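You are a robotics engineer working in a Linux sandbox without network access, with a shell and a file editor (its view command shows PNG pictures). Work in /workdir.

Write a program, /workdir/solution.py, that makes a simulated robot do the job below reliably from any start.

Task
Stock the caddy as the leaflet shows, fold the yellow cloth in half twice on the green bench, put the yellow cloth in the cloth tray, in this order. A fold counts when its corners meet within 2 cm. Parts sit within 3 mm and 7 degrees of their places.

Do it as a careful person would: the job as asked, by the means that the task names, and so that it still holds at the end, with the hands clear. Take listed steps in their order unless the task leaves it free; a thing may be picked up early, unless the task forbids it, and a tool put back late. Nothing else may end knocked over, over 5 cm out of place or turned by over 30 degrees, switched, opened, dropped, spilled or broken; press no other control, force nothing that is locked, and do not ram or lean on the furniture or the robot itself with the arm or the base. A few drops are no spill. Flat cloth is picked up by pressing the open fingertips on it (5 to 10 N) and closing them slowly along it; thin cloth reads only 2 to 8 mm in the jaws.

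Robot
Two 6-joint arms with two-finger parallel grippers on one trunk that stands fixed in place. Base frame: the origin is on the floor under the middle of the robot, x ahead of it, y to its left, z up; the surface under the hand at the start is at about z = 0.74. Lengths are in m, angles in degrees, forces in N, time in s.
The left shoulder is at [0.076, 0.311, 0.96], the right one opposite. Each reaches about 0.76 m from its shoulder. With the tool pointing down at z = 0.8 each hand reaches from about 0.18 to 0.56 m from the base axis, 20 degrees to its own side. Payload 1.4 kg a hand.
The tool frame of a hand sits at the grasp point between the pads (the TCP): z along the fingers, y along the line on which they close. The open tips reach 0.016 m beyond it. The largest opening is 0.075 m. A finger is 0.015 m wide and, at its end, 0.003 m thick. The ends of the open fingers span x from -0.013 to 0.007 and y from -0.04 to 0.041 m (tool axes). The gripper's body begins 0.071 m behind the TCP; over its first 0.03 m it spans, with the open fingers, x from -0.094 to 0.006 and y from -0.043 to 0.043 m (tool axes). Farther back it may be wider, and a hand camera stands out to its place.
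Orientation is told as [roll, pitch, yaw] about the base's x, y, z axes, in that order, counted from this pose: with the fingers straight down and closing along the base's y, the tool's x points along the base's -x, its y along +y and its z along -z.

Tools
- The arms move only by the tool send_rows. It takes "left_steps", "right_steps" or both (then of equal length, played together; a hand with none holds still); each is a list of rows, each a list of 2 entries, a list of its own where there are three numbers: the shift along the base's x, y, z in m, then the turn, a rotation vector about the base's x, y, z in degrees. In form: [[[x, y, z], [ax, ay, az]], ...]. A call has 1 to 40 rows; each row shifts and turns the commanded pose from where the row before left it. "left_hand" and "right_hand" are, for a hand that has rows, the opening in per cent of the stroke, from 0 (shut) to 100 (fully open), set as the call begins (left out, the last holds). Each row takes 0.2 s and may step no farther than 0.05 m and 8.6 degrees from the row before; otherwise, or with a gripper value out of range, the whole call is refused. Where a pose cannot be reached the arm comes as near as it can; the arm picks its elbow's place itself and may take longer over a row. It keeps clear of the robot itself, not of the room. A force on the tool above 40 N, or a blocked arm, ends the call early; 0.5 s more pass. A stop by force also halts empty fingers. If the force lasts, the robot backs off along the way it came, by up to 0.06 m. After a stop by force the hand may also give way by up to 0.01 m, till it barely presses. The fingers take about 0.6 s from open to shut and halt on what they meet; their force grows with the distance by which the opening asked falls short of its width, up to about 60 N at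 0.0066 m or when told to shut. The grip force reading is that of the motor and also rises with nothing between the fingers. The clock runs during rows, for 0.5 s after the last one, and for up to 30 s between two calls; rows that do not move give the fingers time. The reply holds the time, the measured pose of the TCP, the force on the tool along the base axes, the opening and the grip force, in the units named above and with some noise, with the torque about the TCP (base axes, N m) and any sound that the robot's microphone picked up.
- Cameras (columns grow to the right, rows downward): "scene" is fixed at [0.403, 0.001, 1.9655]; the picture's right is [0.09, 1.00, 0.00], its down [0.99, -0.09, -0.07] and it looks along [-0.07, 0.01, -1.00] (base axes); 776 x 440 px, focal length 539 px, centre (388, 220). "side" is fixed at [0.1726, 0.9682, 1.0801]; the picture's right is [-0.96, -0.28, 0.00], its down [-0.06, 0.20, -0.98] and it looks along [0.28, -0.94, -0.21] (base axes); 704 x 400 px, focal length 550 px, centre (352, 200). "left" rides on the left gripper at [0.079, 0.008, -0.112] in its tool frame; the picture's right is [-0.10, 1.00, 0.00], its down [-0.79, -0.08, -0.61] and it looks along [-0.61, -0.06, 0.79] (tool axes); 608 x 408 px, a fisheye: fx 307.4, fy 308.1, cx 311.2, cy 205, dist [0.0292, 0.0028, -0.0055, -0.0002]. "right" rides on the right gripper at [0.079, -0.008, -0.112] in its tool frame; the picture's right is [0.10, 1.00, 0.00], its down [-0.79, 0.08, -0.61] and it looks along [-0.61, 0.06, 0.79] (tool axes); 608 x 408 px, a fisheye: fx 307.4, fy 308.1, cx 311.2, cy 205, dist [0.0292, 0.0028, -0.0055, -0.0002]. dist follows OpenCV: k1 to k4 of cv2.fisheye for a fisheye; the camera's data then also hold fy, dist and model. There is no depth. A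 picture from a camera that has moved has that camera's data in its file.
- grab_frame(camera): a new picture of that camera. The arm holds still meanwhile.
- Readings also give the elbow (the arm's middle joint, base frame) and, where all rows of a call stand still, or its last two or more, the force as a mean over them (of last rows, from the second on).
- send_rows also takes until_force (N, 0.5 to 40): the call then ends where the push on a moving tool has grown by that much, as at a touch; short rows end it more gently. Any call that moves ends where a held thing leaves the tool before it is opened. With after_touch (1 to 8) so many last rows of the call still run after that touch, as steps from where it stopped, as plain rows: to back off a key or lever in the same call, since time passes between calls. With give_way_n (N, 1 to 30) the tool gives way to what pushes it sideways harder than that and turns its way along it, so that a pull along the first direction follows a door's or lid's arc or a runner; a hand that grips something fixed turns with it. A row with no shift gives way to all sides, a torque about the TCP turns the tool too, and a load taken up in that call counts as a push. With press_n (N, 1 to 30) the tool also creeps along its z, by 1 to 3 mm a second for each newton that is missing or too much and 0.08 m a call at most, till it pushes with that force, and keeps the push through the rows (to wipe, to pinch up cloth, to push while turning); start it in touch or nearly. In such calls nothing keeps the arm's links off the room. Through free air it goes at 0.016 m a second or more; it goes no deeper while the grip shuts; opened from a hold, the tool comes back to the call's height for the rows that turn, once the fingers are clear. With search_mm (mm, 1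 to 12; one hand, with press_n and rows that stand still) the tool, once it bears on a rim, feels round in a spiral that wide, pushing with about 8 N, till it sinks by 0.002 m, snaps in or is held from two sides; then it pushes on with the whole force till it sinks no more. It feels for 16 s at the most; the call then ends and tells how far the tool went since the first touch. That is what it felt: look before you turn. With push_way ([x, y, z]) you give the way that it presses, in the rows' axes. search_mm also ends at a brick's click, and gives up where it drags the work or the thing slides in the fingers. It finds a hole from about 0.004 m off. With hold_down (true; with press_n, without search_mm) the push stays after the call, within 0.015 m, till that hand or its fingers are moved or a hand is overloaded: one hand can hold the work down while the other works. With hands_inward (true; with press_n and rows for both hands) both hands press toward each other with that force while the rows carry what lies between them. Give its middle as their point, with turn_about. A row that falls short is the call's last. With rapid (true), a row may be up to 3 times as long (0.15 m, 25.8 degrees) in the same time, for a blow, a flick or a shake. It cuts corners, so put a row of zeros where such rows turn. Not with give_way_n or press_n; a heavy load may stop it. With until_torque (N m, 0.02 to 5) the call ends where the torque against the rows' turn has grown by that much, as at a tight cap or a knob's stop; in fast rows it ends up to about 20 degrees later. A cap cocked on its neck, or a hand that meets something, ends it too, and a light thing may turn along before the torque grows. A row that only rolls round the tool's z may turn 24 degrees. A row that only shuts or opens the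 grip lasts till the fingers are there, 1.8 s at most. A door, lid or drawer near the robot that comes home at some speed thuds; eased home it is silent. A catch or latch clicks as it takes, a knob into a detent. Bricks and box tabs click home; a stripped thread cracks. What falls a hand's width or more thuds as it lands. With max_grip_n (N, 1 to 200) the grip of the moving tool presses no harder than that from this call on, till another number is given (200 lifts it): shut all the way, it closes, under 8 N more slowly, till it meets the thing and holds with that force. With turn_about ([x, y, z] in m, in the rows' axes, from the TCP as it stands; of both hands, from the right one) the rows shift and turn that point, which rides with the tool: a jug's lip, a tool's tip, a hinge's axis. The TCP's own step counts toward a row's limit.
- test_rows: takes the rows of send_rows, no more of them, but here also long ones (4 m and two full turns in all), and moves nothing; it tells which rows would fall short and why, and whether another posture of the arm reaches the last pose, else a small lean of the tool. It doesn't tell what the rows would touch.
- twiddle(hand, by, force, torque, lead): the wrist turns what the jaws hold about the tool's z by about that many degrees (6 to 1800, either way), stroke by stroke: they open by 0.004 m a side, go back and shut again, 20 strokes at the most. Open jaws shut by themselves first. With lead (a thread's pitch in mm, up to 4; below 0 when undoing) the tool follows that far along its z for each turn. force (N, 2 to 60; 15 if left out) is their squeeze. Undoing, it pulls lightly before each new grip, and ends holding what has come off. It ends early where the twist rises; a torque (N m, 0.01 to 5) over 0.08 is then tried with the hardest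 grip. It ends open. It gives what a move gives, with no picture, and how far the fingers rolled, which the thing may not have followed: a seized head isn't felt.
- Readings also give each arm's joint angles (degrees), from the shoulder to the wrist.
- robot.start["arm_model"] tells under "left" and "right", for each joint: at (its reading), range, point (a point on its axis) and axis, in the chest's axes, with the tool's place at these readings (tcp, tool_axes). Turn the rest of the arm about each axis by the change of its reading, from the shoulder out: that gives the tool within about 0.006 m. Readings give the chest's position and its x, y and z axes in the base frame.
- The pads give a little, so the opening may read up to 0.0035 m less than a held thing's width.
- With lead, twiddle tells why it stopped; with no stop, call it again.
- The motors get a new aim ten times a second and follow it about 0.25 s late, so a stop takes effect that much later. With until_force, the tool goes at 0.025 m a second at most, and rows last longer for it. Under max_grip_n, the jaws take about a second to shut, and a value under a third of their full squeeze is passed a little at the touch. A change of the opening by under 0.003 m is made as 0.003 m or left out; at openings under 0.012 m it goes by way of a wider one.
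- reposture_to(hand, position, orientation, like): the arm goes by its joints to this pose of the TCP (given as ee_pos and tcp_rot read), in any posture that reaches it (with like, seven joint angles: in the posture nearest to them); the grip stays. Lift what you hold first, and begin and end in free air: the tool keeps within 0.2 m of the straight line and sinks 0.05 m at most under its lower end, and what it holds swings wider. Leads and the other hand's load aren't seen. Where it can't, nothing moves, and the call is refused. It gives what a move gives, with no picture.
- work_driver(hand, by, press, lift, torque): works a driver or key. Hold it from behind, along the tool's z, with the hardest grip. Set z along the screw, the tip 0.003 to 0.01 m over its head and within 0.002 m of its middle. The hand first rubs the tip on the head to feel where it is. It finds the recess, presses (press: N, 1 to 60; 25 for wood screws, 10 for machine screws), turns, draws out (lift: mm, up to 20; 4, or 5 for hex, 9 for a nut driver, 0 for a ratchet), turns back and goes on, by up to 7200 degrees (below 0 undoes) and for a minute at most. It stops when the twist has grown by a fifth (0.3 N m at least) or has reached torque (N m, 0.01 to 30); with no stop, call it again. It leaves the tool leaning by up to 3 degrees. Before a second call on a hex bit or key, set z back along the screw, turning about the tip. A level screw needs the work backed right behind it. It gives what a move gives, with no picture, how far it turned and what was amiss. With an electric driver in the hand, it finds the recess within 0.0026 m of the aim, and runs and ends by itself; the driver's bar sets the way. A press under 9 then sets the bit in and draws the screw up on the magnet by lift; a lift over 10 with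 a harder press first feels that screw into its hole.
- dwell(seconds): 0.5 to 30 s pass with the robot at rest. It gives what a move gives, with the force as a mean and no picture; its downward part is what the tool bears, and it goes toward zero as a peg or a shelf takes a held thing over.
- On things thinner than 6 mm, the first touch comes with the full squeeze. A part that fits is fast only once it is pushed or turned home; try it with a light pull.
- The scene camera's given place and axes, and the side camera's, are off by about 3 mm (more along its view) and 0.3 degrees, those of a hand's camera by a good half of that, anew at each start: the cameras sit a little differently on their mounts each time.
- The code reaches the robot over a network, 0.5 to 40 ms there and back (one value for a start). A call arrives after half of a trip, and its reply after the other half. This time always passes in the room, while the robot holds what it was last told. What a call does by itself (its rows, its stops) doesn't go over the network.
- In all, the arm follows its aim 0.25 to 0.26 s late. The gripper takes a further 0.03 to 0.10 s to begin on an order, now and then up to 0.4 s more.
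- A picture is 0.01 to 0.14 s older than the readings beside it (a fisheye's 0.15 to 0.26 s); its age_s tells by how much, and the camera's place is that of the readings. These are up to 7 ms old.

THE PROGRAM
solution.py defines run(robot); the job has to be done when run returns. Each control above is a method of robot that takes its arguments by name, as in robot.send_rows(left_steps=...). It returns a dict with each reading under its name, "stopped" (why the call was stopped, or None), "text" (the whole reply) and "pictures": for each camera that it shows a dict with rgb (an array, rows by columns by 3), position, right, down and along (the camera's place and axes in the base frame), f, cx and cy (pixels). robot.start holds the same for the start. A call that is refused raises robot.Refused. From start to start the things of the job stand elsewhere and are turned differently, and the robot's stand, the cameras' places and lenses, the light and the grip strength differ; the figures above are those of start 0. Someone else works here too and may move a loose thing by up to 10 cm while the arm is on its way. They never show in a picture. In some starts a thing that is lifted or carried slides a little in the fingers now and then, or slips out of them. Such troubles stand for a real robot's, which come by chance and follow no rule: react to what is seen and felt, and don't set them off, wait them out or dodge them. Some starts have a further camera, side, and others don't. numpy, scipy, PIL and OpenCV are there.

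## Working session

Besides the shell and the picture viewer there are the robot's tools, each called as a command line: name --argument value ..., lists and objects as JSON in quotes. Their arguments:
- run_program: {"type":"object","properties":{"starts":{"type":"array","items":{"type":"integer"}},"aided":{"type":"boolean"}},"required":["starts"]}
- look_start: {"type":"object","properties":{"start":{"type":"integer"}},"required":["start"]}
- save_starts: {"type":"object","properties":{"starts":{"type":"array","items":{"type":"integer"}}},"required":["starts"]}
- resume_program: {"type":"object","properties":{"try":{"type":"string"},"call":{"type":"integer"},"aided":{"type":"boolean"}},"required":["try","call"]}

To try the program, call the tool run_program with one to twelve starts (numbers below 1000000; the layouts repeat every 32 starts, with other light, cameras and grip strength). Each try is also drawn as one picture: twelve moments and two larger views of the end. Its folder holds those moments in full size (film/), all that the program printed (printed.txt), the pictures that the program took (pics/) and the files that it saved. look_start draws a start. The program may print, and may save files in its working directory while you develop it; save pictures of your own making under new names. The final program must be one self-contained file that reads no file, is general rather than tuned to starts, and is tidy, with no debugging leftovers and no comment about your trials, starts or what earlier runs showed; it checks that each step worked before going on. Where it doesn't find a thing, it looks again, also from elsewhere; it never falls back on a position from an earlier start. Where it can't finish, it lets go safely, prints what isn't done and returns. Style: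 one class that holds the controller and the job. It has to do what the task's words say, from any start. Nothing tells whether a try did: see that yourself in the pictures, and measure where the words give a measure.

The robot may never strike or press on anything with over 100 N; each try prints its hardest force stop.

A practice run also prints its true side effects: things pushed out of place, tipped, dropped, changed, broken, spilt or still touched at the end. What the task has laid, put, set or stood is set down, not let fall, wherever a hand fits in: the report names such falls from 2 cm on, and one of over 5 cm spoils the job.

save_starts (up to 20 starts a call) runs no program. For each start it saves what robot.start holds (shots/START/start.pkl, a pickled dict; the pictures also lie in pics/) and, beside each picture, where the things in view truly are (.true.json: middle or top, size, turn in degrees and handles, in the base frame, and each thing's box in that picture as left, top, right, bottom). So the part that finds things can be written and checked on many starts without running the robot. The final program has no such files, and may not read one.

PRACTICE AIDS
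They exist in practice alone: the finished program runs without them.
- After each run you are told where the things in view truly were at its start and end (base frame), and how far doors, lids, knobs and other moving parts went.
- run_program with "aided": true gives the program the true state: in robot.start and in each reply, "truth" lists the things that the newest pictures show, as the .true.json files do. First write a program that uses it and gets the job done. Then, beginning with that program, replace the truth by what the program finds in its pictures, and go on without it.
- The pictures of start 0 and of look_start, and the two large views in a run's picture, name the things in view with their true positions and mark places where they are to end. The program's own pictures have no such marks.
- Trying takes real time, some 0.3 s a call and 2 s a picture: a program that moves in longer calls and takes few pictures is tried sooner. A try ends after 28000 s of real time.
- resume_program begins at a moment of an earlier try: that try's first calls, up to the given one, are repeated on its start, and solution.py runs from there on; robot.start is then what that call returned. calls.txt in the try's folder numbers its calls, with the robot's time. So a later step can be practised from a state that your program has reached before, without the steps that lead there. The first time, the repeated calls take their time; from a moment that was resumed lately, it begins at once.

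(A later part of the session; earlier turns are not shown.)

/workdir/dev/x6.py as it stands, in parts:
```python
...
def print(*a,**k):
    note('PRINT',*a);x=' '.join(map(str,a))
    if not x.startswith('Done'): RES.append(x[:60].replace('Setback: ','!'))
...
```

run_program --starts '[673,674,675,679,682,691,701,706,707,711,733,714]' --aided true

```text
start 673: the program ran to its end; ended at 269 s after 141 calls; force stops 0; side effects: none; picture: runs/050_start673/film.png
truly, at the start (base frame, m): caddy middle [0.55, 0.396, 0.757], turned 105.0 degrees; blue tissue pack middle [0.383, 0.228, 0.775], turned 70.0 degrees; red air blower middle [0.35, 0.383, 0.797], turned -12.0 degrees; dropper bottle middle [0.46, 0.213, 0.787], turned -88.0 degrees; purple inspection torch middle [0.347, 0.326, 0.775], turned -138.0 degrees; swab tube middle [0.38, 0.578, 0.779], turned -74.0 degrees; finger cot jar middle [0.376, 0.459, 0.77], turned -136.0 degrees; yellow cloth middle [0.481, 0.053, 0.742], its own corners [[0.337, 0.204, 0.741], [0.331, -0.092, 0.741], [0.626, -0.082, 0.741], [0.632, 0.184, 0.741]], 95% lying open; green bench top [0.63, 0.05, 0.74], turned 90.0 degrees; cloth tray top [0.546, -0.315, 0.744], turned 95.0 degrees
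truly, at the end (base frame, m): caddy middle [0.55, 0.396, 0.757], turned 105.0 degrees; blue tissue pack middle [0.383, 0.228, 0.775], turned 70.0 degrees; red air blower middle [0.35, 0.383, 0.797], turned -12.0 degrees; dropper bottle middle [0.46, 0.213, 0.787], turned -88.0 degrees; purple inspection torch middle [0.347, 0.326, 0.775], turned -138.0 degrees; swab tube middle [0.38, 0.578, 0.779], turned -74.0 degrees; finger cot jar middle [0.376, 0.459, 0.77], turned -136.0 degrees; yellow cloth middle [0.545, -0.333, 0.747], its own corners [[0.578, -0.236, 0.747], [0.582, -0.239, 0.749], [0.575, -0.242, 0.75], [0.573, -0.236, 0.745]], 27% lying open; green bench top [0.63, 0.05, 0.74], turned 90.0 degrees; cloth tray top [0.546, -0.316, 0.744], turned 95.0 degrees
h25 FOLD2 7 LAUNCH 7 TRAY 10 !it is not wholly inside. Not done: put the cloth in its tray; it is not wholly inside t269

start 674: the program ran to its end; ended at 283 s after 146 calls; force stops 0; side effects: none; picture: runs/050_start674/film.png
truly, at the start (base frame, m): caddy middle [0.547, 0.305, 0.757], turned -89.0 degrees; blue tissue pack middle [0.617, 0.46, 0.775], turned 7.0 degrees; red air blower middle [0.368, 0.268, 0.797], turned -15.0 degrees; dropper bottle middle [0.439, 0.423, 0.787], turned 166.0 degrees; purple inspection torch middle [0.349, 0.333, 0.775], turned 126.0 degrees; swab tube middle [0.441, 0.327, 0.779], turned 150.0 degrees; finger cot jar middle [0.318, 0.428, 0.77], turned 28.0 degrees; yellow cloth middle [0.444, 0.035, 0.742], its own corners [[0.302, 0.188, 0.741], [0.291, -0.108, 0.741], [0.587, -0.103, 0.741], [0.597, 0.163, 0.741]], 94% lying open; green bench top [0.63, 0.05, 0.74], turned 90.0 degrees; cloth tray top [0.417, -0.247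, 0.744], turned 113.0 degrees; cloth tray middle [0.417, -0.247, 0.751], turned -67.0 degrees
truly, at the end (base frame, m): caddy middle [0.547, 0.305, 0.757], turned -89.0 degrees; blue tissue pack middle [0.617, 0.46, 0.775], turned 7.0 degrees; red air blower middle [0.368, 0.268, 0.797], turned -15.0 degrees; dropper bottle middle [0.439, 0.423, 0.787], turned 166.0 degrees; purple inspection torch middle [0.349, 0.333, 0.775], turned 126.0 degrees; swab tube middle [0.441, 0.327, 0.779], turned 150.0 degrees; finger cot jar middle [0.318, 0.428, 0.77], turned 28.0 degrees; yellow cloth middle [0.41, -0.253, 0.747], its own corners [[0.429, -0.151, 0.747], [0.434, -0.156, 0.75], [0.426, -0.16, 0.751], [0.419, -0.152, 0.745]], 28% lying open; green bench top [0.63, 0.05, 0.74], turned 90.0 degrees; cloth tray top [0.417, -0.247, 0.744], turned 113.0 degrees; cloth tray middle [0.417, -0.247, 0.751], turned -67.0 degrees
h25 FOLD2 13 LAUNCH 13 LAUNCH 14 TRAY 16 t283

start 675: the program ran to its end; ended at 264 s after 163 calls; force stops 0; side effects: none; picture: runs/050_start675/film.png
truly, at the start (base frame, m): caddy middle [0.551, 0.327, 0.757], turned 92.0 degrees; blue tissue pack middle [0.369, 0.578, 0.775], turned -3.0 degrees; red air blower middle [0.496, 0.544, 0.797], turned -48.0 degrees; dropper bottle middle [0.377, 0.332, 0.787], turned 12.0 degrees; purple inspection torch middle [0.445, 0.308, 0.775], turned 104.0 degrees; swab tube middle [0.417, 0.39, 0.779], turned 87.0 degrees; finger cot jar middle [0.325, 0.434, 0.77], turned 38.0 degrees; yellow cloth middle [0.471, 0.031, 0.742], its own corners [[0.326, 0.181, 0.741], [0.321, -0.115, 0.741], [0.617, -0.104, 0.741], [0.622, 0.163, 0.741]], 95% lying open; green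 bench top [0.68, 0.05, 0.74], turned 90.0 degrees; cloth tray top [0.537, -0.242, 0.744], turned 102.0 degrees; cloth tray middle [0.537, -0.242, 0.751], turned -78.0 degrees
truly, at the end (base frame, m): caddy middle [0.551, 0.327, 0.757], turned 92.0 degrees; blue tissue pack middle [0.369, 0.578, 0.775], turned -3.0 degrees; red air blower middle [0.496, 0.544, 0.797], turned -48.0 degrees; dropper bottle middle [0.377, 0.332, 0.787], turned 12.0 degrees; purple inspection torch middle [0.445, 0.308, 0.775], turned 104.0 degrees; swab tube middle [0.417, 0.39, 0.779], turned 87.0 degrees; finger cot jar middle [0.325, 0.434, 0.77], turned 38.0 degrees; yellow cloth middle [0.539, -0.258, 0.749], its own corners [[0.607, -0.173, 0.745], [0.607, -0.177, 0.754], [0.52, -0.164, 0.747], [0.536, -0.154, 0.747]], 30% lying open; green bench top [0.68, 0.05, 0.74], turned 90.0 degrees; cloth tray top [0.537, -0.242, 0.744], turned 102.0 degrees
h18f !its corners do not meet. Not done: fold the cloth in half twice; its corners do not m FOLD2 87 LAUNCH 85 TRAY 88 !it is not wholly inside. Not done: put the cloth in its tray; it is not wholly inside t264

start 679: the program ran to its end; ended at 265 s after 160 calls; force stops 0; side effects: none; picture: runs/050_start679/film.png
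truly, at the start (base frame, m): caddy middle [0.574, 0.314, 0.757], turned 98.0 degrees; blue tissue pack middle [0.458, 0.481, 0.775], turned 38.0 degrees; red air blower middle [0.371, 0.548, 0.797], turned 51.0 degrees; dropper bottle middle [0.38, 0.383, 0.787], turned 57.0 degrees; purple inspection torch middle [0.302, 0.396, 0.775], turned -173.0 degrees; swab tube middle [0.286, 0.45, 0.779], turned 27.0 degrees; finger cot jar middle [0.385, 0.454, 0.77], turned -137.0 degrees; yellow cloth middle [0.488, 0.025, 0.742], its own corners [[0.329, 0.161, 0.741], [0.353, -0.134, 0.741], [0.646, -0.095, 0.741], [0.625, 0.171, 0.741]], 95% lying open; green bench top [0.63, 0.05, 0.74], turned 90.0 degrees; cloth tray top [0.421, -0.315, 0.744], turned 101.0 degrees; cloth tray middle [0.421, -0.315, 0.751], turned -79.0 degrees
truly, at the end (base frame, m): caddy middle [0.574, 0.314, 0.757], turned 98.0 degrees; blue tissue pack middle [0.458, 0.481, 0.775], turned 38.0 degrees; red air blower middle [0.371, 0.548, 0.797], turned 51.0 degrees; dropper bottle middle [0.38, 0.383, 0.787], turned 57.0 degrees; purple inspection torch middle [0.302, 0.396, 0.775], turned -173.0 degrees; swab tube middle [0.286, 0.45, 0.779], turned 27.0 degrees; finger cot jar middle [0.385, 0.454, 0.77], turned -137.0 degrees; yellow cloth middle [0.404, -0.334, 0.749], its own corners [[0.432, -0.23, 0.748], [0.491, -0.281, 0.745], [0.437, -0.247, 0.75], [0.43, -0.23, 0.746]], 30% lying open; green bench top [0.63, 0.05, 0.74], turned 90.0 degrees; cloth tray top [0.42, -0.316, 0.744], turned 101.0 degrees; cloth tray middle [0.42, -0.316, 0.751], turned -79.0 degrees
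h18f FOLD2 69 LAUNCH 70 TRAY 79 !it is not wholly inside. Not done: put the cloth in its tray; it is not wholly inside t264

start 682: the program ran to its end; ended at 286 s after 143 calls; force stops 0; side effects: none; picture: runs/050_start682/film.png
truly, at the start (base frame, m): caddy middle [0.67, 0.238, 0.757], turned 75.0 degrees; blue tissue pack middle [0.497, 0.405, 0.775], turned -139.0 degrees; red air blower middle [0.507, 0.227, 0.797], turned 137.0 degrees; dropper bottle middle [0.408, 0.38, 0.787], turned 135.0 degrees; purple inspection torch middle [0.526, 0.155, 0.775], turned -29.0 degrees; swab tube middle [0.462, 0.164, 0.779], turned -123.0 degrees; finger cot jar middle [0.405, 0.234, 0.77], turned 8.0 degrees; yellow cloth middle [0.601, -0.083, 0.742], its own corners [[0.459, 0.07, 0.741], [0.449, -0.225, 0.741], [0.744, -0.22, 0.741], [0.754, 0.046, 0.741]], 94% lying open; green bench top [0.73, -0.05, 0.74], turned 90.0 degrees; cloth tray top [0.573, -0.418, 0.744], turned 97.0 degrees
truly, at the end (base frame, m): caddy middle [0.67, 0.238, 0.757], turned 75.0 degrees; blue tissue pack middle [0.497, 0.405, 0.775], turned -139.0 degrees; red air blower middle [0.507, 0.227, 0.797], turned 137.0 degrees; dropper bottle middle [0.408, 0.38, 0.787], turned 135.0 degrees; purple inspection torch middle [0.526, 0.155, 0.775], turned -29.0 degrees; swab tube middle [0.462, 0.164, 0.779], turned -123.0 degrees; finger cot jar middle [0.405, 0.234, 0.77], turned 8.0 degrees; yellow cloth middle [0.541, -0.433, 0.75], its own corners [[0.534, -0.334, 0.747], [0.544, -0.334, 0.748], [0.531, -0.333, 0.75], [0.529, -0.336, 0.745]], 26% lying open; green bench top [0.73, -0.05, 0.74], turned 90.0 degrees; cloth tray top [0.573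, -0.422, 0.744], turned 97.0 degrees; cloth tray middle [0.573, -0.422, 0.751], turned -83.0 degrees
h18f FOLD2 14 LAUNCH 15 TRAY 15 !it is not wholly inside. Not done: put the cloth in its tray; it is not wholly inside t286

start 691: the program ran to its end; ended at 283 s after 140 calls; force stops 0; side effects: none; picture: runs/050_start691/film.png
truly, at the start (base frame, m): caddy middle [0.698, 0.357, 0.757], turned -88.0 degrees; blue tissue pack middle [0.523, 0.411, 0.775], turned -113.0 degrees; red air blower middle [0.42, 0.367, 0.797], turned 42.0 degrees; dropper bottle middle [0.451, 0.276, 0.787], turned -1.0 degrees; purple inspection torch middle [0.411, 0.49, 0.775], turned 164.0 degrees; swab tube middle [0.499, 0.317, 0.779], turned 59.0 degrees; finger cot jar middle [0.585, 0.282, 0.77], turned 53.0 degrees; yellow cloth middle [0.593, 0.027, 0.742], its own corners [[0.424, 0.15, 0.741], [0.471, -0.142, 0.741], [0.76, -0.08, 0.741], [0.718, 0.183, 0.741]], 95% lying open; green bench top [0.73, 0.05, 0.74], turned 90.0 degrees; cloth tray top [0.532, -0.315, 0.744], turned 75.0 degrees
truly, at the end (base frame, m): caddy middle [0.698, 0.357, 0.757], turned -88.0 degrees; blue tissue pack middle [0.523, 0.411, 0.775], turned -113.0 degrees; red air blower middle [0.42, 0.367, 0.797], turned 42.0 degrees; dropper bottle middle [0.451, 0.276, 0.787], turned -1.0 degrees; purple inspection torch middle [0.411, 0.49, 0.775], turned 164.0 degrees; swab tube middle [0.499, 0.317, 0.779], turned 59.0 degrees; finger cot jar middle [0.585, 0.282, 0.77], turned 53.0 degrees; yellow cloth middle [0.535, -0.332, 0.748], its own corners [[0.555, -0.226, 0.745], [0.557, -0.229, 0.749], [0.488, -0.247, 0.747], [0.49, -0.24, 0.745]],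 30% lying open; green bench top [0.73, 0.05, 0.74], turned 90.0 degrees; cloth tray top [0.532, -0.315, 0.744], turned 75.0 degrees; cloth tray middle [0.532, -0.315, 0.751], turned -105.0 degrees
h25 FOLD2 75 LAUNCH 77 TRAY 71 t283

start 701: the program ran to its end; ended at 255 s after 138 calls; force stops 0; side effects: none; picture: runs/050_start701/film.png
truly, at the start (base frame, m): caddy middle [0.534, 0.373, 0.757], turned -53.0 degrees; blue tissue pack middle [0.345, 0.459, 0.775], turned 62.0 degrees; red air blower middle [0.509, 0.14, 0.797], turned 52.0 degrees; dropper bottle middle [0.343, 0.284, 0.787], turned 119.0 degrees; purple inspection torch middle [0.33, 0.197, 0.775], turned -144.0 degrees; swab tube middle [0.423, 0.214, 0.779], turned 150.0 degrees; finger cot jar middle [0.249, 0.204, 0.77], turned 116.0 degrees; yellow cloth middle [0.425, -0.063, 0.742], its own corners [[0.256, 0.06, 0.741], [0.303, -0.232, 0.741], [0.592, -0.171, 0.741], [0.551, 0.093, 0.741]], 95% lying open; green bench top [0.63, -0.05, 0.74], turned 90.0 degrees; cloth tray top [0.536, -0.376, 0.744], turned 111.0 degrees
truly, at the end (base frame, m): caddy middle [0.534, 0.373, 0.757], turned -53.0 degrees; blue tissue pack middle [0.345, 0.459, 0.775], turned 62.0 degrees; red air blower middle [0.509, 0.14, 0.797], turned 52.0 degrees; dropper bottle middle [0.343, 0.284, 0.787], turned 119.0 degrees; purple inspection torch middle [0.33, 0.197, 0.775], turned -144.0 degrees; swab tube middle [0.423, 0.214, 0.779], turned 150.0 degrees; finger cot jar middle [0.249, 0.204, 0.77], turned 116.0 degrees; yellow cloth middle [0.518, -0.396, 0.748], its own corners [[0.522, -0.294, 0.747], [0.523, -0.293, 0.751], [0.511, -0.299, 0.75], [0.514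, -0.3, 0.745]], 27% lying open; green bench top [0.63, -0.05, 0.74], turned 90.0 degrees; cloth tray top [0.536, -0.376, 0.744], turned 111.0 degrees; cloth tray middle [0.536, -0.376, 0.751], turned -69.0 degrees
h25f FOLD2 16 LAUNCH 16 TRAY 13 !it is not wholly inside. Not done: put the cloth in its tray; it is not wholly inside t255

start 706: the program ran to its end; ended at 258 s after 137 calls; force stops 0; side effects: none; picture: runs/050_start706/film.png
truly, at the start (base frame, m): caddy middle [0.548, 0.305, 0.757], turned -89.0 degrees; blue tissue pack middle [0.617, 0.46, 0.775], turned 7.0 degrees; red air blower middle [0.368, 0.268, 0.797], turned -15.0 degrees; dropper bottle middle [0.439, 0.423, 0.787], turned 166.0 degrees; purple inspection torch middle [0.349, 0.333, 0.775], turned 126.0 degrees; swab tube middle [0.441, 0.327, 0.779], turned 150.0 degrees; finger cot jar middle [0.318, 0.428, 0.77], turned 28.0 degrees; yellow cloth middle [0.444, 0.034, 0.742], its own corners [[0.302, 0.188, 0.741], [0.291, -0.108, 0.741], [0.587, -0.103, 0.741], [0.597, 0.163, 0.741]], 94% lying open; green bench top [0.63, 0.05, 0.74], turned 90.0 degrees; cloth tray top [0.417, -0.247, 0.744], turned 113.0 degrees; cloth tray middle [0.417, -0.247, 0.751], turned -67.0 degrees
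truly, at the end (base frame, m): caddy middle [0.548, 0.305, 0.757], turned -89.0 degrees; blue tissue pack middle [0.617, 0.46, 0.775], turned 7.0 degrees; red air blower middle [0.368, 0.268, 0.797], turned -15.0 degrees; dropper bottle middle [0.439, 0.423, 0.787], turned 166.0 degrees; purple inspection torch middle [0.349, 0.333, 0.775], turned 126.0 degrees; swab tube middle [0.441, 0.327, 0.779], turned 150.0 degrees; finger cot jar middle [0.318, 0.428, 0.77], turned 28.0 degrees; yellow cloth middle [0.396, -0.268, 0.748], its own corners [[0.419, -0.168, 0.747], [0.423, -0.17, 0.75], [0.414, -0.174, 0.751], [0.407, -0.17, 0.745]], 27% lying open; green bench top [0.63, 0.05, 0.74], turned 90.0 degrees; cloth tray top [0.417, -0.253, 0.744], turned 112.0 degrees; cloth tray middle [0.417, -0.253, 0.751], turned -68.0 degrees
h18f FOLD2 15 LAUNCH 15 TRAY 16 !it is not wholly inside. Not done: put the cloth in its tray; it is not wholly inside t258

start 707: the program ran to its end; ended at 239 s after 132 calls; force stops 0; side effects: none; picture: runs/050_start707/film.png
truly, at the start (base frame, m): caddy middle [0.551, 0.327, 0.757], turned 92.0 degrees; blue tissue pack middle [0.369, 0.578, 0.775], turned -3.0 degrees; red air blower middle [0.496, 0.544, 0.797], turned -48.0 degrees; dropper bottle middle [0.377, 0.332, 0.787], turned 12.0 degrees; purple inspection torch middle [0.445, 0.308, 0.775], turned 104.0 degrees; swab tube middle [0.417, 0.39, 0.779], turned 87.0 degrees; finger cot jar middle [0.325, 0.434, 0.77], turned 38.0 degrees; yellow cloth middle [0.471, 0.031, 0.742], its own corners [[0.326, 0.181, 0.741], [0.321, -0.115, 0.741], [0.617, -0.104, 0.741], [0.622, 0.163, 0.741]], 95% lying open; green bench top [0.68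, 0.05, 0.74], turned 90.0 degrees; cloth tray top [0.537, -0.242, 0.744], turned 102.0 degrees; cloth tray middle [0.537, -0.242, 0.751], turned -78.0 degrees
truly, at the end (base frame, m): caddy middle [0.551, 0.327, 0.757], turned 92.0 degrees; blue tissue pack middle [0.369, 0.578, 0.775], turned -3.0 degrees; red air blower middle [0.496, 0.544, 0.797], turned -48.0 degrees; dropper bottle middle [0.377, 0.332, 0.787], turned 12.0 degrees; purple inspection torch middle [0.445, 0.308, 0.775], turned 104.0 degrees; swab tube middle [0.417, 0.39, 0.779], turned 87.0 degrees; finger cot jar middle [0.325, 0.434, 0.77], turned 38.0 degrees; yellow cloth middle [0.533, -0.251, 0.747], its own corners [[0.546, -0.148, 0.747], [0.551, -0.151, 0.748], [0.544, -0.157, 0.751], [0.537, -0.15, 0.745]], 28% lying open; green bench top [0.68, 0.05, 0.74], turned 90.0 degrees; cloth tray top [0.536, -0.243, 0.744], turned 102.0 degrees
h18 FOLD2 12 LAUNCH 12 TRAY 14 t239

start 711: the program ran to its end; ended at 250 s after 135 calls; force stops 0; side effects: none; picture: runs/050_start711/film.png
truly, at the start (base frame, m): caddy middle [0.574, 0.314, 0.757], turned 98.0 degrees; blue tissue pack middle [0.458, 0.481, 0.775], turned 38.0 degrees; red air blower middle [0.371, 0.548, 0.797], turned 51.0 degrees; dropper bottle middle [0.38, 0.383, 0.787], turned 57.0 degrees; purple inspection torch middle [0.302, 0.396, 0.775], turned -173.0 degrees; swab tube middle [0.286, 0.45, 0.779], turned 27.0 degrees; finger cot jar middle [0.385, 0.454, 0.77], turned -137.0 degrees; yellow cloth middle [0.488, 0.025, 0.742], its own corners [[0.329, 0.161, 0.741], [0.353, -0.134, 0.741], [0.646, -0.095, 0.741], [0.625, 0.171, 0.741]], 95% lying open; green bench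 top [0.63, 0.05, 0.74], turned 90.0 degrees; cloth tray top [0.421, -0.315, 0.744], turned 101.0 degrees; cloth tray middle [0.421, -0.315, 0.751], turned -79.0 degrees
truly, at the end (base frame, m): caddy middle [0.574, 0.314, 0.757], turned 98.0 degrees; blue tissue pack middle [0.458, 0.481, 0.775], turned 38.0 degrees; red air blower middle [0.371, 0.548, 0.797], turned 51.0 degrees; dropper bottle middle [0.38, 0.383, 0.787], turned 57.0 degrees; purple inspection torch middle [0.302, 0.396, 0.775], turned -173.0 degrees; swab tube middle [0.286, 0.45, 0.779], turned 27.0 degrees; finger cot jar middle [0.385, 0.454, 0.77], turned -137.0 degrees; yellow cloth middle [0.398, -0.314, 0.747], its own corners [[0.433, -0.219, 0.747], [0.438, -0.219, 0.751], [0.432, -0.224, 0.751], [0.43, -0.22, 0.745]], 27% lying open; green bench top [0.63, 0.05, 0.74], turned 90.0 degrees; cloth tray top [0.42, -0.315, 0.744], turned 101.0 degrees; cloth tray middle [0.42, -0.315, 0.751], turned -79.0 degrees
h25 FOLD2 8 LAUNCH 9 TRAY 10 !it is not wholly inside. Not done: put the cloth in its tray; it is not wholly inside t250

start 733: the program ran to its end; ended at 254 s after 138 calls; force stops 0; side effects: none; picture: runs/050_start733/film.png
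truly, at the start (base frame, m): caddy middle [0.534, 0.373, 0.757], turned -53.0 degrees; blue tissue pack middle [0.345, 0.459, 0.775], turned 62.0 degrees; red air blower middle [0.509, 0.14, 0.797], turned 52.0 degrees; dropper bottle middle [0.343, 0.284, 0.787], turned 119.0 degrees; purple inspection torch middle [0.33, 0.197, 0.775], turned -144.0 degrees; swab tube middle [0.423, 0.214, 0.779], turned 150.0 degrees; finger cot jar middle [0.249, 0.204, 0.77], turned 116.0 degrees; yellow cloth middle [0.425, -0.063, 0.742], its own corners [[0.256, 0.06, 0.741], [0.303, -0.232, 0.741], [0.592, -0.171, 0.741], [0.551, 0.093, 0.741]], 95% lying open; green bench top [0.63, -0.05, 0.74], turned 90.0 degrees; cloth tray top [0.536, -0.376, 0.744], turned 111.0 degrees
truly, at the end (base frame, m): caddy middle [0.534, 0.373, 0.757], turned -53.0 degrees; blue tissue pack middle [0.345, 0.459, 0.775], turned 62.0 degrees; red air blower middle [0.509, 0.14, 0.797], turned 52.0 degrees; dropper bottle middle [0.343, 0.284, 0.787], turned 119.0 degrees; purple inspection torch middle [0.33, 0.197, 0.775], turned -144.0 degrees; swab tube middle [0.423, 0.214, 0.779], turned 150.0 degrees; finger cot jar middle [0.249, 0.204, 0.77], turned 116.0 degrees; yellow cloth middle [0.524, -0.395, 0.747], its own corners [[0.541, -0.294, 0.746], [0.546, -0.295, 0.749], [0.538, -0.3, 0.75], [0.536, -0.295, 0.745]], 27% lying open; green bench top [0.63, -0.05, 0.74], turned 90.0 degrees; cloth tray top [0.536, -0.376, 0.744], turned 111.0 degrees; cloth tray middle [0.536, -0.376, 0.751], turned -69.0 degrees
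h18f FOLD2 14 LAUNCH 14 TRAY 10 !it is not wholly inside. Not done: put the cloth in its tray; it is not wholly inside t254

start 714: the program ran to its end; ended at 283 s after 147 calls; force stops 0; side effects: none; picture: runs/050_start714/film.png
truly, at the start (base frame, m): caddy middle [0.67, 0.238, 0.757], turned 75.0 degrees; blue tissue pack middle [0.498, 0.405, 0.775], turned -140.0 degrees; red air blower middle [0.507, 0.227, 0.797], turned 137.0 degrees; dropper bottle middle [0.409, 0.38, 0.787], turned 135.0 degrees; purple inspection torch middle [0.526, 0.155, 0.775], turned -29.0 degrees; swab tube middle [0.462, 0.164, 0.779], turned -123.0 degrees; finger cot jar middle [0.405, 0.234, 0.77], turned 8.0 degrees; yellow cloth middle [0.601, -0.083, 0.742], its own corners [[0.459, 0.07, 0.741], [0.449, -0.226, 0.741], [0.744, -0.221, 0.741], [0.754, 0.046, 0.741]], 94% lying open; green bench top [0.73, -0.05, 0.74], turned 90.0 degrees; cloth tray top [0.573, -0.418, 0.744], turned 97.0 degrees
truly, at the end (base frame, m): caddy middle [0.67, 0.238, 0.757], turned 75.0 degrees; blue tissue pack middle [0.498, 0.405, 0.775], turned -140.0 degrees; red air blower middle [0.507, 0.227, 0.797], turned 137.0 degrees; dropper bottle middle [0.409, 0.38, 0.787], turned 135.0 degrees; purple inspection torch middle [0.526, 0.155, 0.775], turned -29.0 degrees; swab tube middle [0.462, 0.164, 0.779], turned -123.0 degrees; finger cot jar middle [0.405, 0.234, 0.77], turned 8.0 degrees; yellow cloth middle [0.555, -0.452, 0.75], its own corners [[0.593, -0.361, 0.746], [0.567, -0.354, 0.746], [0.567, -0.355, 0.748], [0.578, -0.358, 0.745]], 26% lying open; green bench top [0.73, -0.05, 0.74], turned 90.0 degrees; cloth tray top [0.572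, -0.422, 0.744], turned 97.0 degrees; cloth tray middle [0.572, -0.422, 0.751], turned -83.0 degrees
h18f !its corners do not meet. Not done: fold the cloth in half twice; its corners do not m FOLD2 40 LAUNCH 40 TRAY 26 !it is not wholly inside. Not done: put the cloth in its tray; it is not wholly inside t283
```

```bash
cd /workdir/dev; python tab6.py 50 | sort -k2,2; cat > tab7.py <<'E'
import re,sys,glob,ast,numpy as np
for d in [d for r in sys.argv[1:] for d in sorted(glob.glob('/workdir/runs/%03d_*'%int(r)))]:
    A=open(d+'/log.txt').read();name=re.search(r"'name': '([^']+)'",A);out=d.split('start')[1]+' %-5s'%(name.group(1) if name else '')
    for t,c,m in re.findall(r'  S (\w+) (\[\[.*\]\]) (\d+)',A):
        if t in('survey','touch','LAUNCH'): continue
        c=np.array(ast.literal_eval(c));r=(c[1]+c[2]-c[0]-c[3])/2;out+=' %s %2.0f,%2.0f'%(t[0]+t[-1],r[0],r[1])+(' =%s'%m if t in('FOLD2','TRAY') else '')
    print(out,*re.findall(r'PLAN3 \S+ \((.*)\)',A)[:1],*re.findall(r'INSIDE (-?\d+)',A))
E
python tab7.py 50
```

```text
050:707 h18  e 10 13 ( 1  0) a 11 12 ( 0  1) s 12 19 (-1 -1) p 12 19 (-1 -1) z [11  7  6 19] g 2.9 2.9 F   8, -1  11, -3   3,  2 =12
050:675 h18f e  8 12 (-1  0) a -4 14 (-1  0) s  7 27 (-4 -20) p 10 31 (-3 -26) z [11  1  1 27] g 8.3 5.9 F -14,-47  30,-54 -14, 22 =87
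050:679 h18f e 10  9 ( 1 -1) a 10  4 ( 0 -1) s 10 19 ( 1 -31) p 10 19 ( 2 -31) z [14 12  1 20] g 1.9 3.5 F   1,  2   1,-65  -4,  4 =69
050:682 h18f e  5 17 ( 0  0) a  5 16 ( 1  0) s 25 35 (-3 -19) p 25 36 (-3 -20) z [12 10  8 21] g 3.0 3.2 F   6, -0  12, -7   2,  3 =14
050:706 h18f e  9 14 (-2  1) a  5 13 (-2  0) s 15 16 (-4  3) p 15 16 (-4  3) z [14  8  8 19] g 2.3 5.6 F  12, -5  14, -6   7, -1 =15
050:714 h18f e 15 10 ( 3  2) a  9 15 ( 2  3) s 11 30 ( 5 -4) p 13 33 ( 7 -4) z [ 9  1 26 35] g 8.5 2.9 F  14, -4  -8, 24 -12, 27 =40
050:733 h18f e 13 16 ( 0  1) a 11 17 ( 0  1) s 20 29 (-1 -2) p 19 29 (-1 -2) z [16 13 13 26] g 3.0 4.0 F   4,  2   9,  3  -3, 11 =14
050:673 h25  e 11 11 ( 0  1) a 11 16 ( 1  0) s 21 37 ( 1  3) p 22 37 ( 0  3) z [18 18 18 25] g 4.1 2.9 F   5,  2   6,  2   1,  3 =7
050:674 h25  e 12 12 (-3  1) a 13 13 (-2  1) s 13 21 (-2  0) p 13 21 (-2  0) z [11  5  6 18] g 3.2 3.0 F   9, -3  12, -4   3,  2 =13
050:691 h25  e 10 12 (-1 -2) a  7 10 ( 0 -1) s 12 18 (-7 -11) p 12 18 (-7 -11) z [ 8  1  1 14] g 1.9 2.7 F -22,-61  35,-53   0, 10 =75
050:711 h25  e 11 12 ( 1  1) a  0 16 ( 1  1) s 13 15 (-1  2) p 13 15 (-1  2) z [ 9  6  6 13] g 2.7 4.3 F   4,  2   8,  2   7,  2 =8
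050:701 h25f e 14 11 ( 0 -2) a  7 15 (-1 -2) s 17 32 (-2 -22) p 17 31 (-2 -20) z [14  8  9 25] g 3.4 3.2 F   9,  4  12,  5  -1, 14 =16
673 h25   F2 -2, 1 =7 pd  0, 0 t0  0, 0 t2  0, 0 t4  2, 0 t6  6, 1 t8  4, 2 t0  6, 0 on  6, 1 TY  6, 1 =10 2, 22, 256, -2, 24, 30 7
674 h25   F2 -0, 3 =14 pd -1, 2 t0  1, 1 t2  0, 1 t4  5, 1 t6  7, 2 t8  9, 2 t0  9, 1 on  9, 1 TY  9, 1 =16 2, 11, 260, -2, 24, 30 -5
675 h18f  F2 -10,14 =88 pd -8,14 t0 -4, 8 t2 -2, 4 t4 -2,-11 t6  1,-9 t8 -0,-8 t0  3,-10 fp  3,-10 dn  2,-9 on  2,-10 TY  2,-10 =88 5, 23, 251, -2, 24, 30 6
679 h18f  F2 32, 0 =69 pd 35,-2 t0 36, 2 t2 38, 4 t4 42, 6 t6 36,-1 t8 42,20 t0 43,16 fp 44,20 dn 43,20 on 42,20 TY 43,20 =80 1, 2, 280, -2, 0, 30 6
682 h18f  F2  2, 4 =15 pd  3, 4 t0  2, 4 t2  4, 5 t4  3, 4 t6  5, 4 t8  2, 6 t0  4, 4 fp  4, 4 dn  4, 5 on  4, 5 TY  4, 5 =15 1, 22, 258, -2, 24, 30 33
691 h25   F2 -16,25 =75 pd -11,24 t0 -10,22 t2 -0,-4 t4  0,-5 t6  2,-2 t8  3,-4 t0  3,-5 on  3,-4 TY  3,-4 =71 7, -17, 261, -2, 12, 15 -0
701 h25f  F2 -8, 0 =16 pd -6,-2 t0 -5,-2 t2 -5,-1 t4 -4,-2 t6 -2, 0 t8 -1, 1 t0 -1, 1 fp -2, 0 dn -1, 0 on -2, 0 TY -2, 0 =13 5, 12, 267, -2, 24, 30 15
706 h18f  F2  1, 4 =16 pd  3, 4 t0  3, 4 t2  3, 3 t4  4, 3 t6  3, 2 t8  6, 3 t0  6, 2 fp  6, 2 dn  5, 3 on  5, 3 TY  6, 3 =17 1, 2, 279, -2, 0, 30 9
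707 h18   F2 -1, 3 =12 pd  1, 3 t0  1, 2 t2  1, 3 t4  4, 1 t6  7, 3 t8  8, 2 t0  8, 1 on  8, 2 TY  8, 2 =14 4, 23, 253, -2, 24, 30 -1
711 h25   F2 -2, 5 =9 pd  0, 4 t0  0, 3 t2  0, 2 t4  1, 3 t6  2, 2 t8  3, 4 t0  3, 2 on  4, 2 TY  4, 2 =10 3, 2, 280, -2, 0, 30 5
714 h18f  F2 -28,-17 =41 pd -26,-16 t0 -26,-18 t2 -26,-17 t4 -22,-16 t6 -14,-13 t8 -15,-14 t0 -15,-13 fp -14,-13 dn -14,-14 on -16,-12 TY -14,-13 =27 3, 23, 255, -2, 24, 30 16
733 h18f  F2 -6, 0 =14 pd -4,-0 t0 -1,-2 t2 -2,-1 t4  0, 0 t6  4, 2 t8  5, 1 t0  4, 0 fp  5, 2 dn  5, 2 on  4, 1 TY  4, 1 =11 5, 13, 267, -2, 24, 30 2
```

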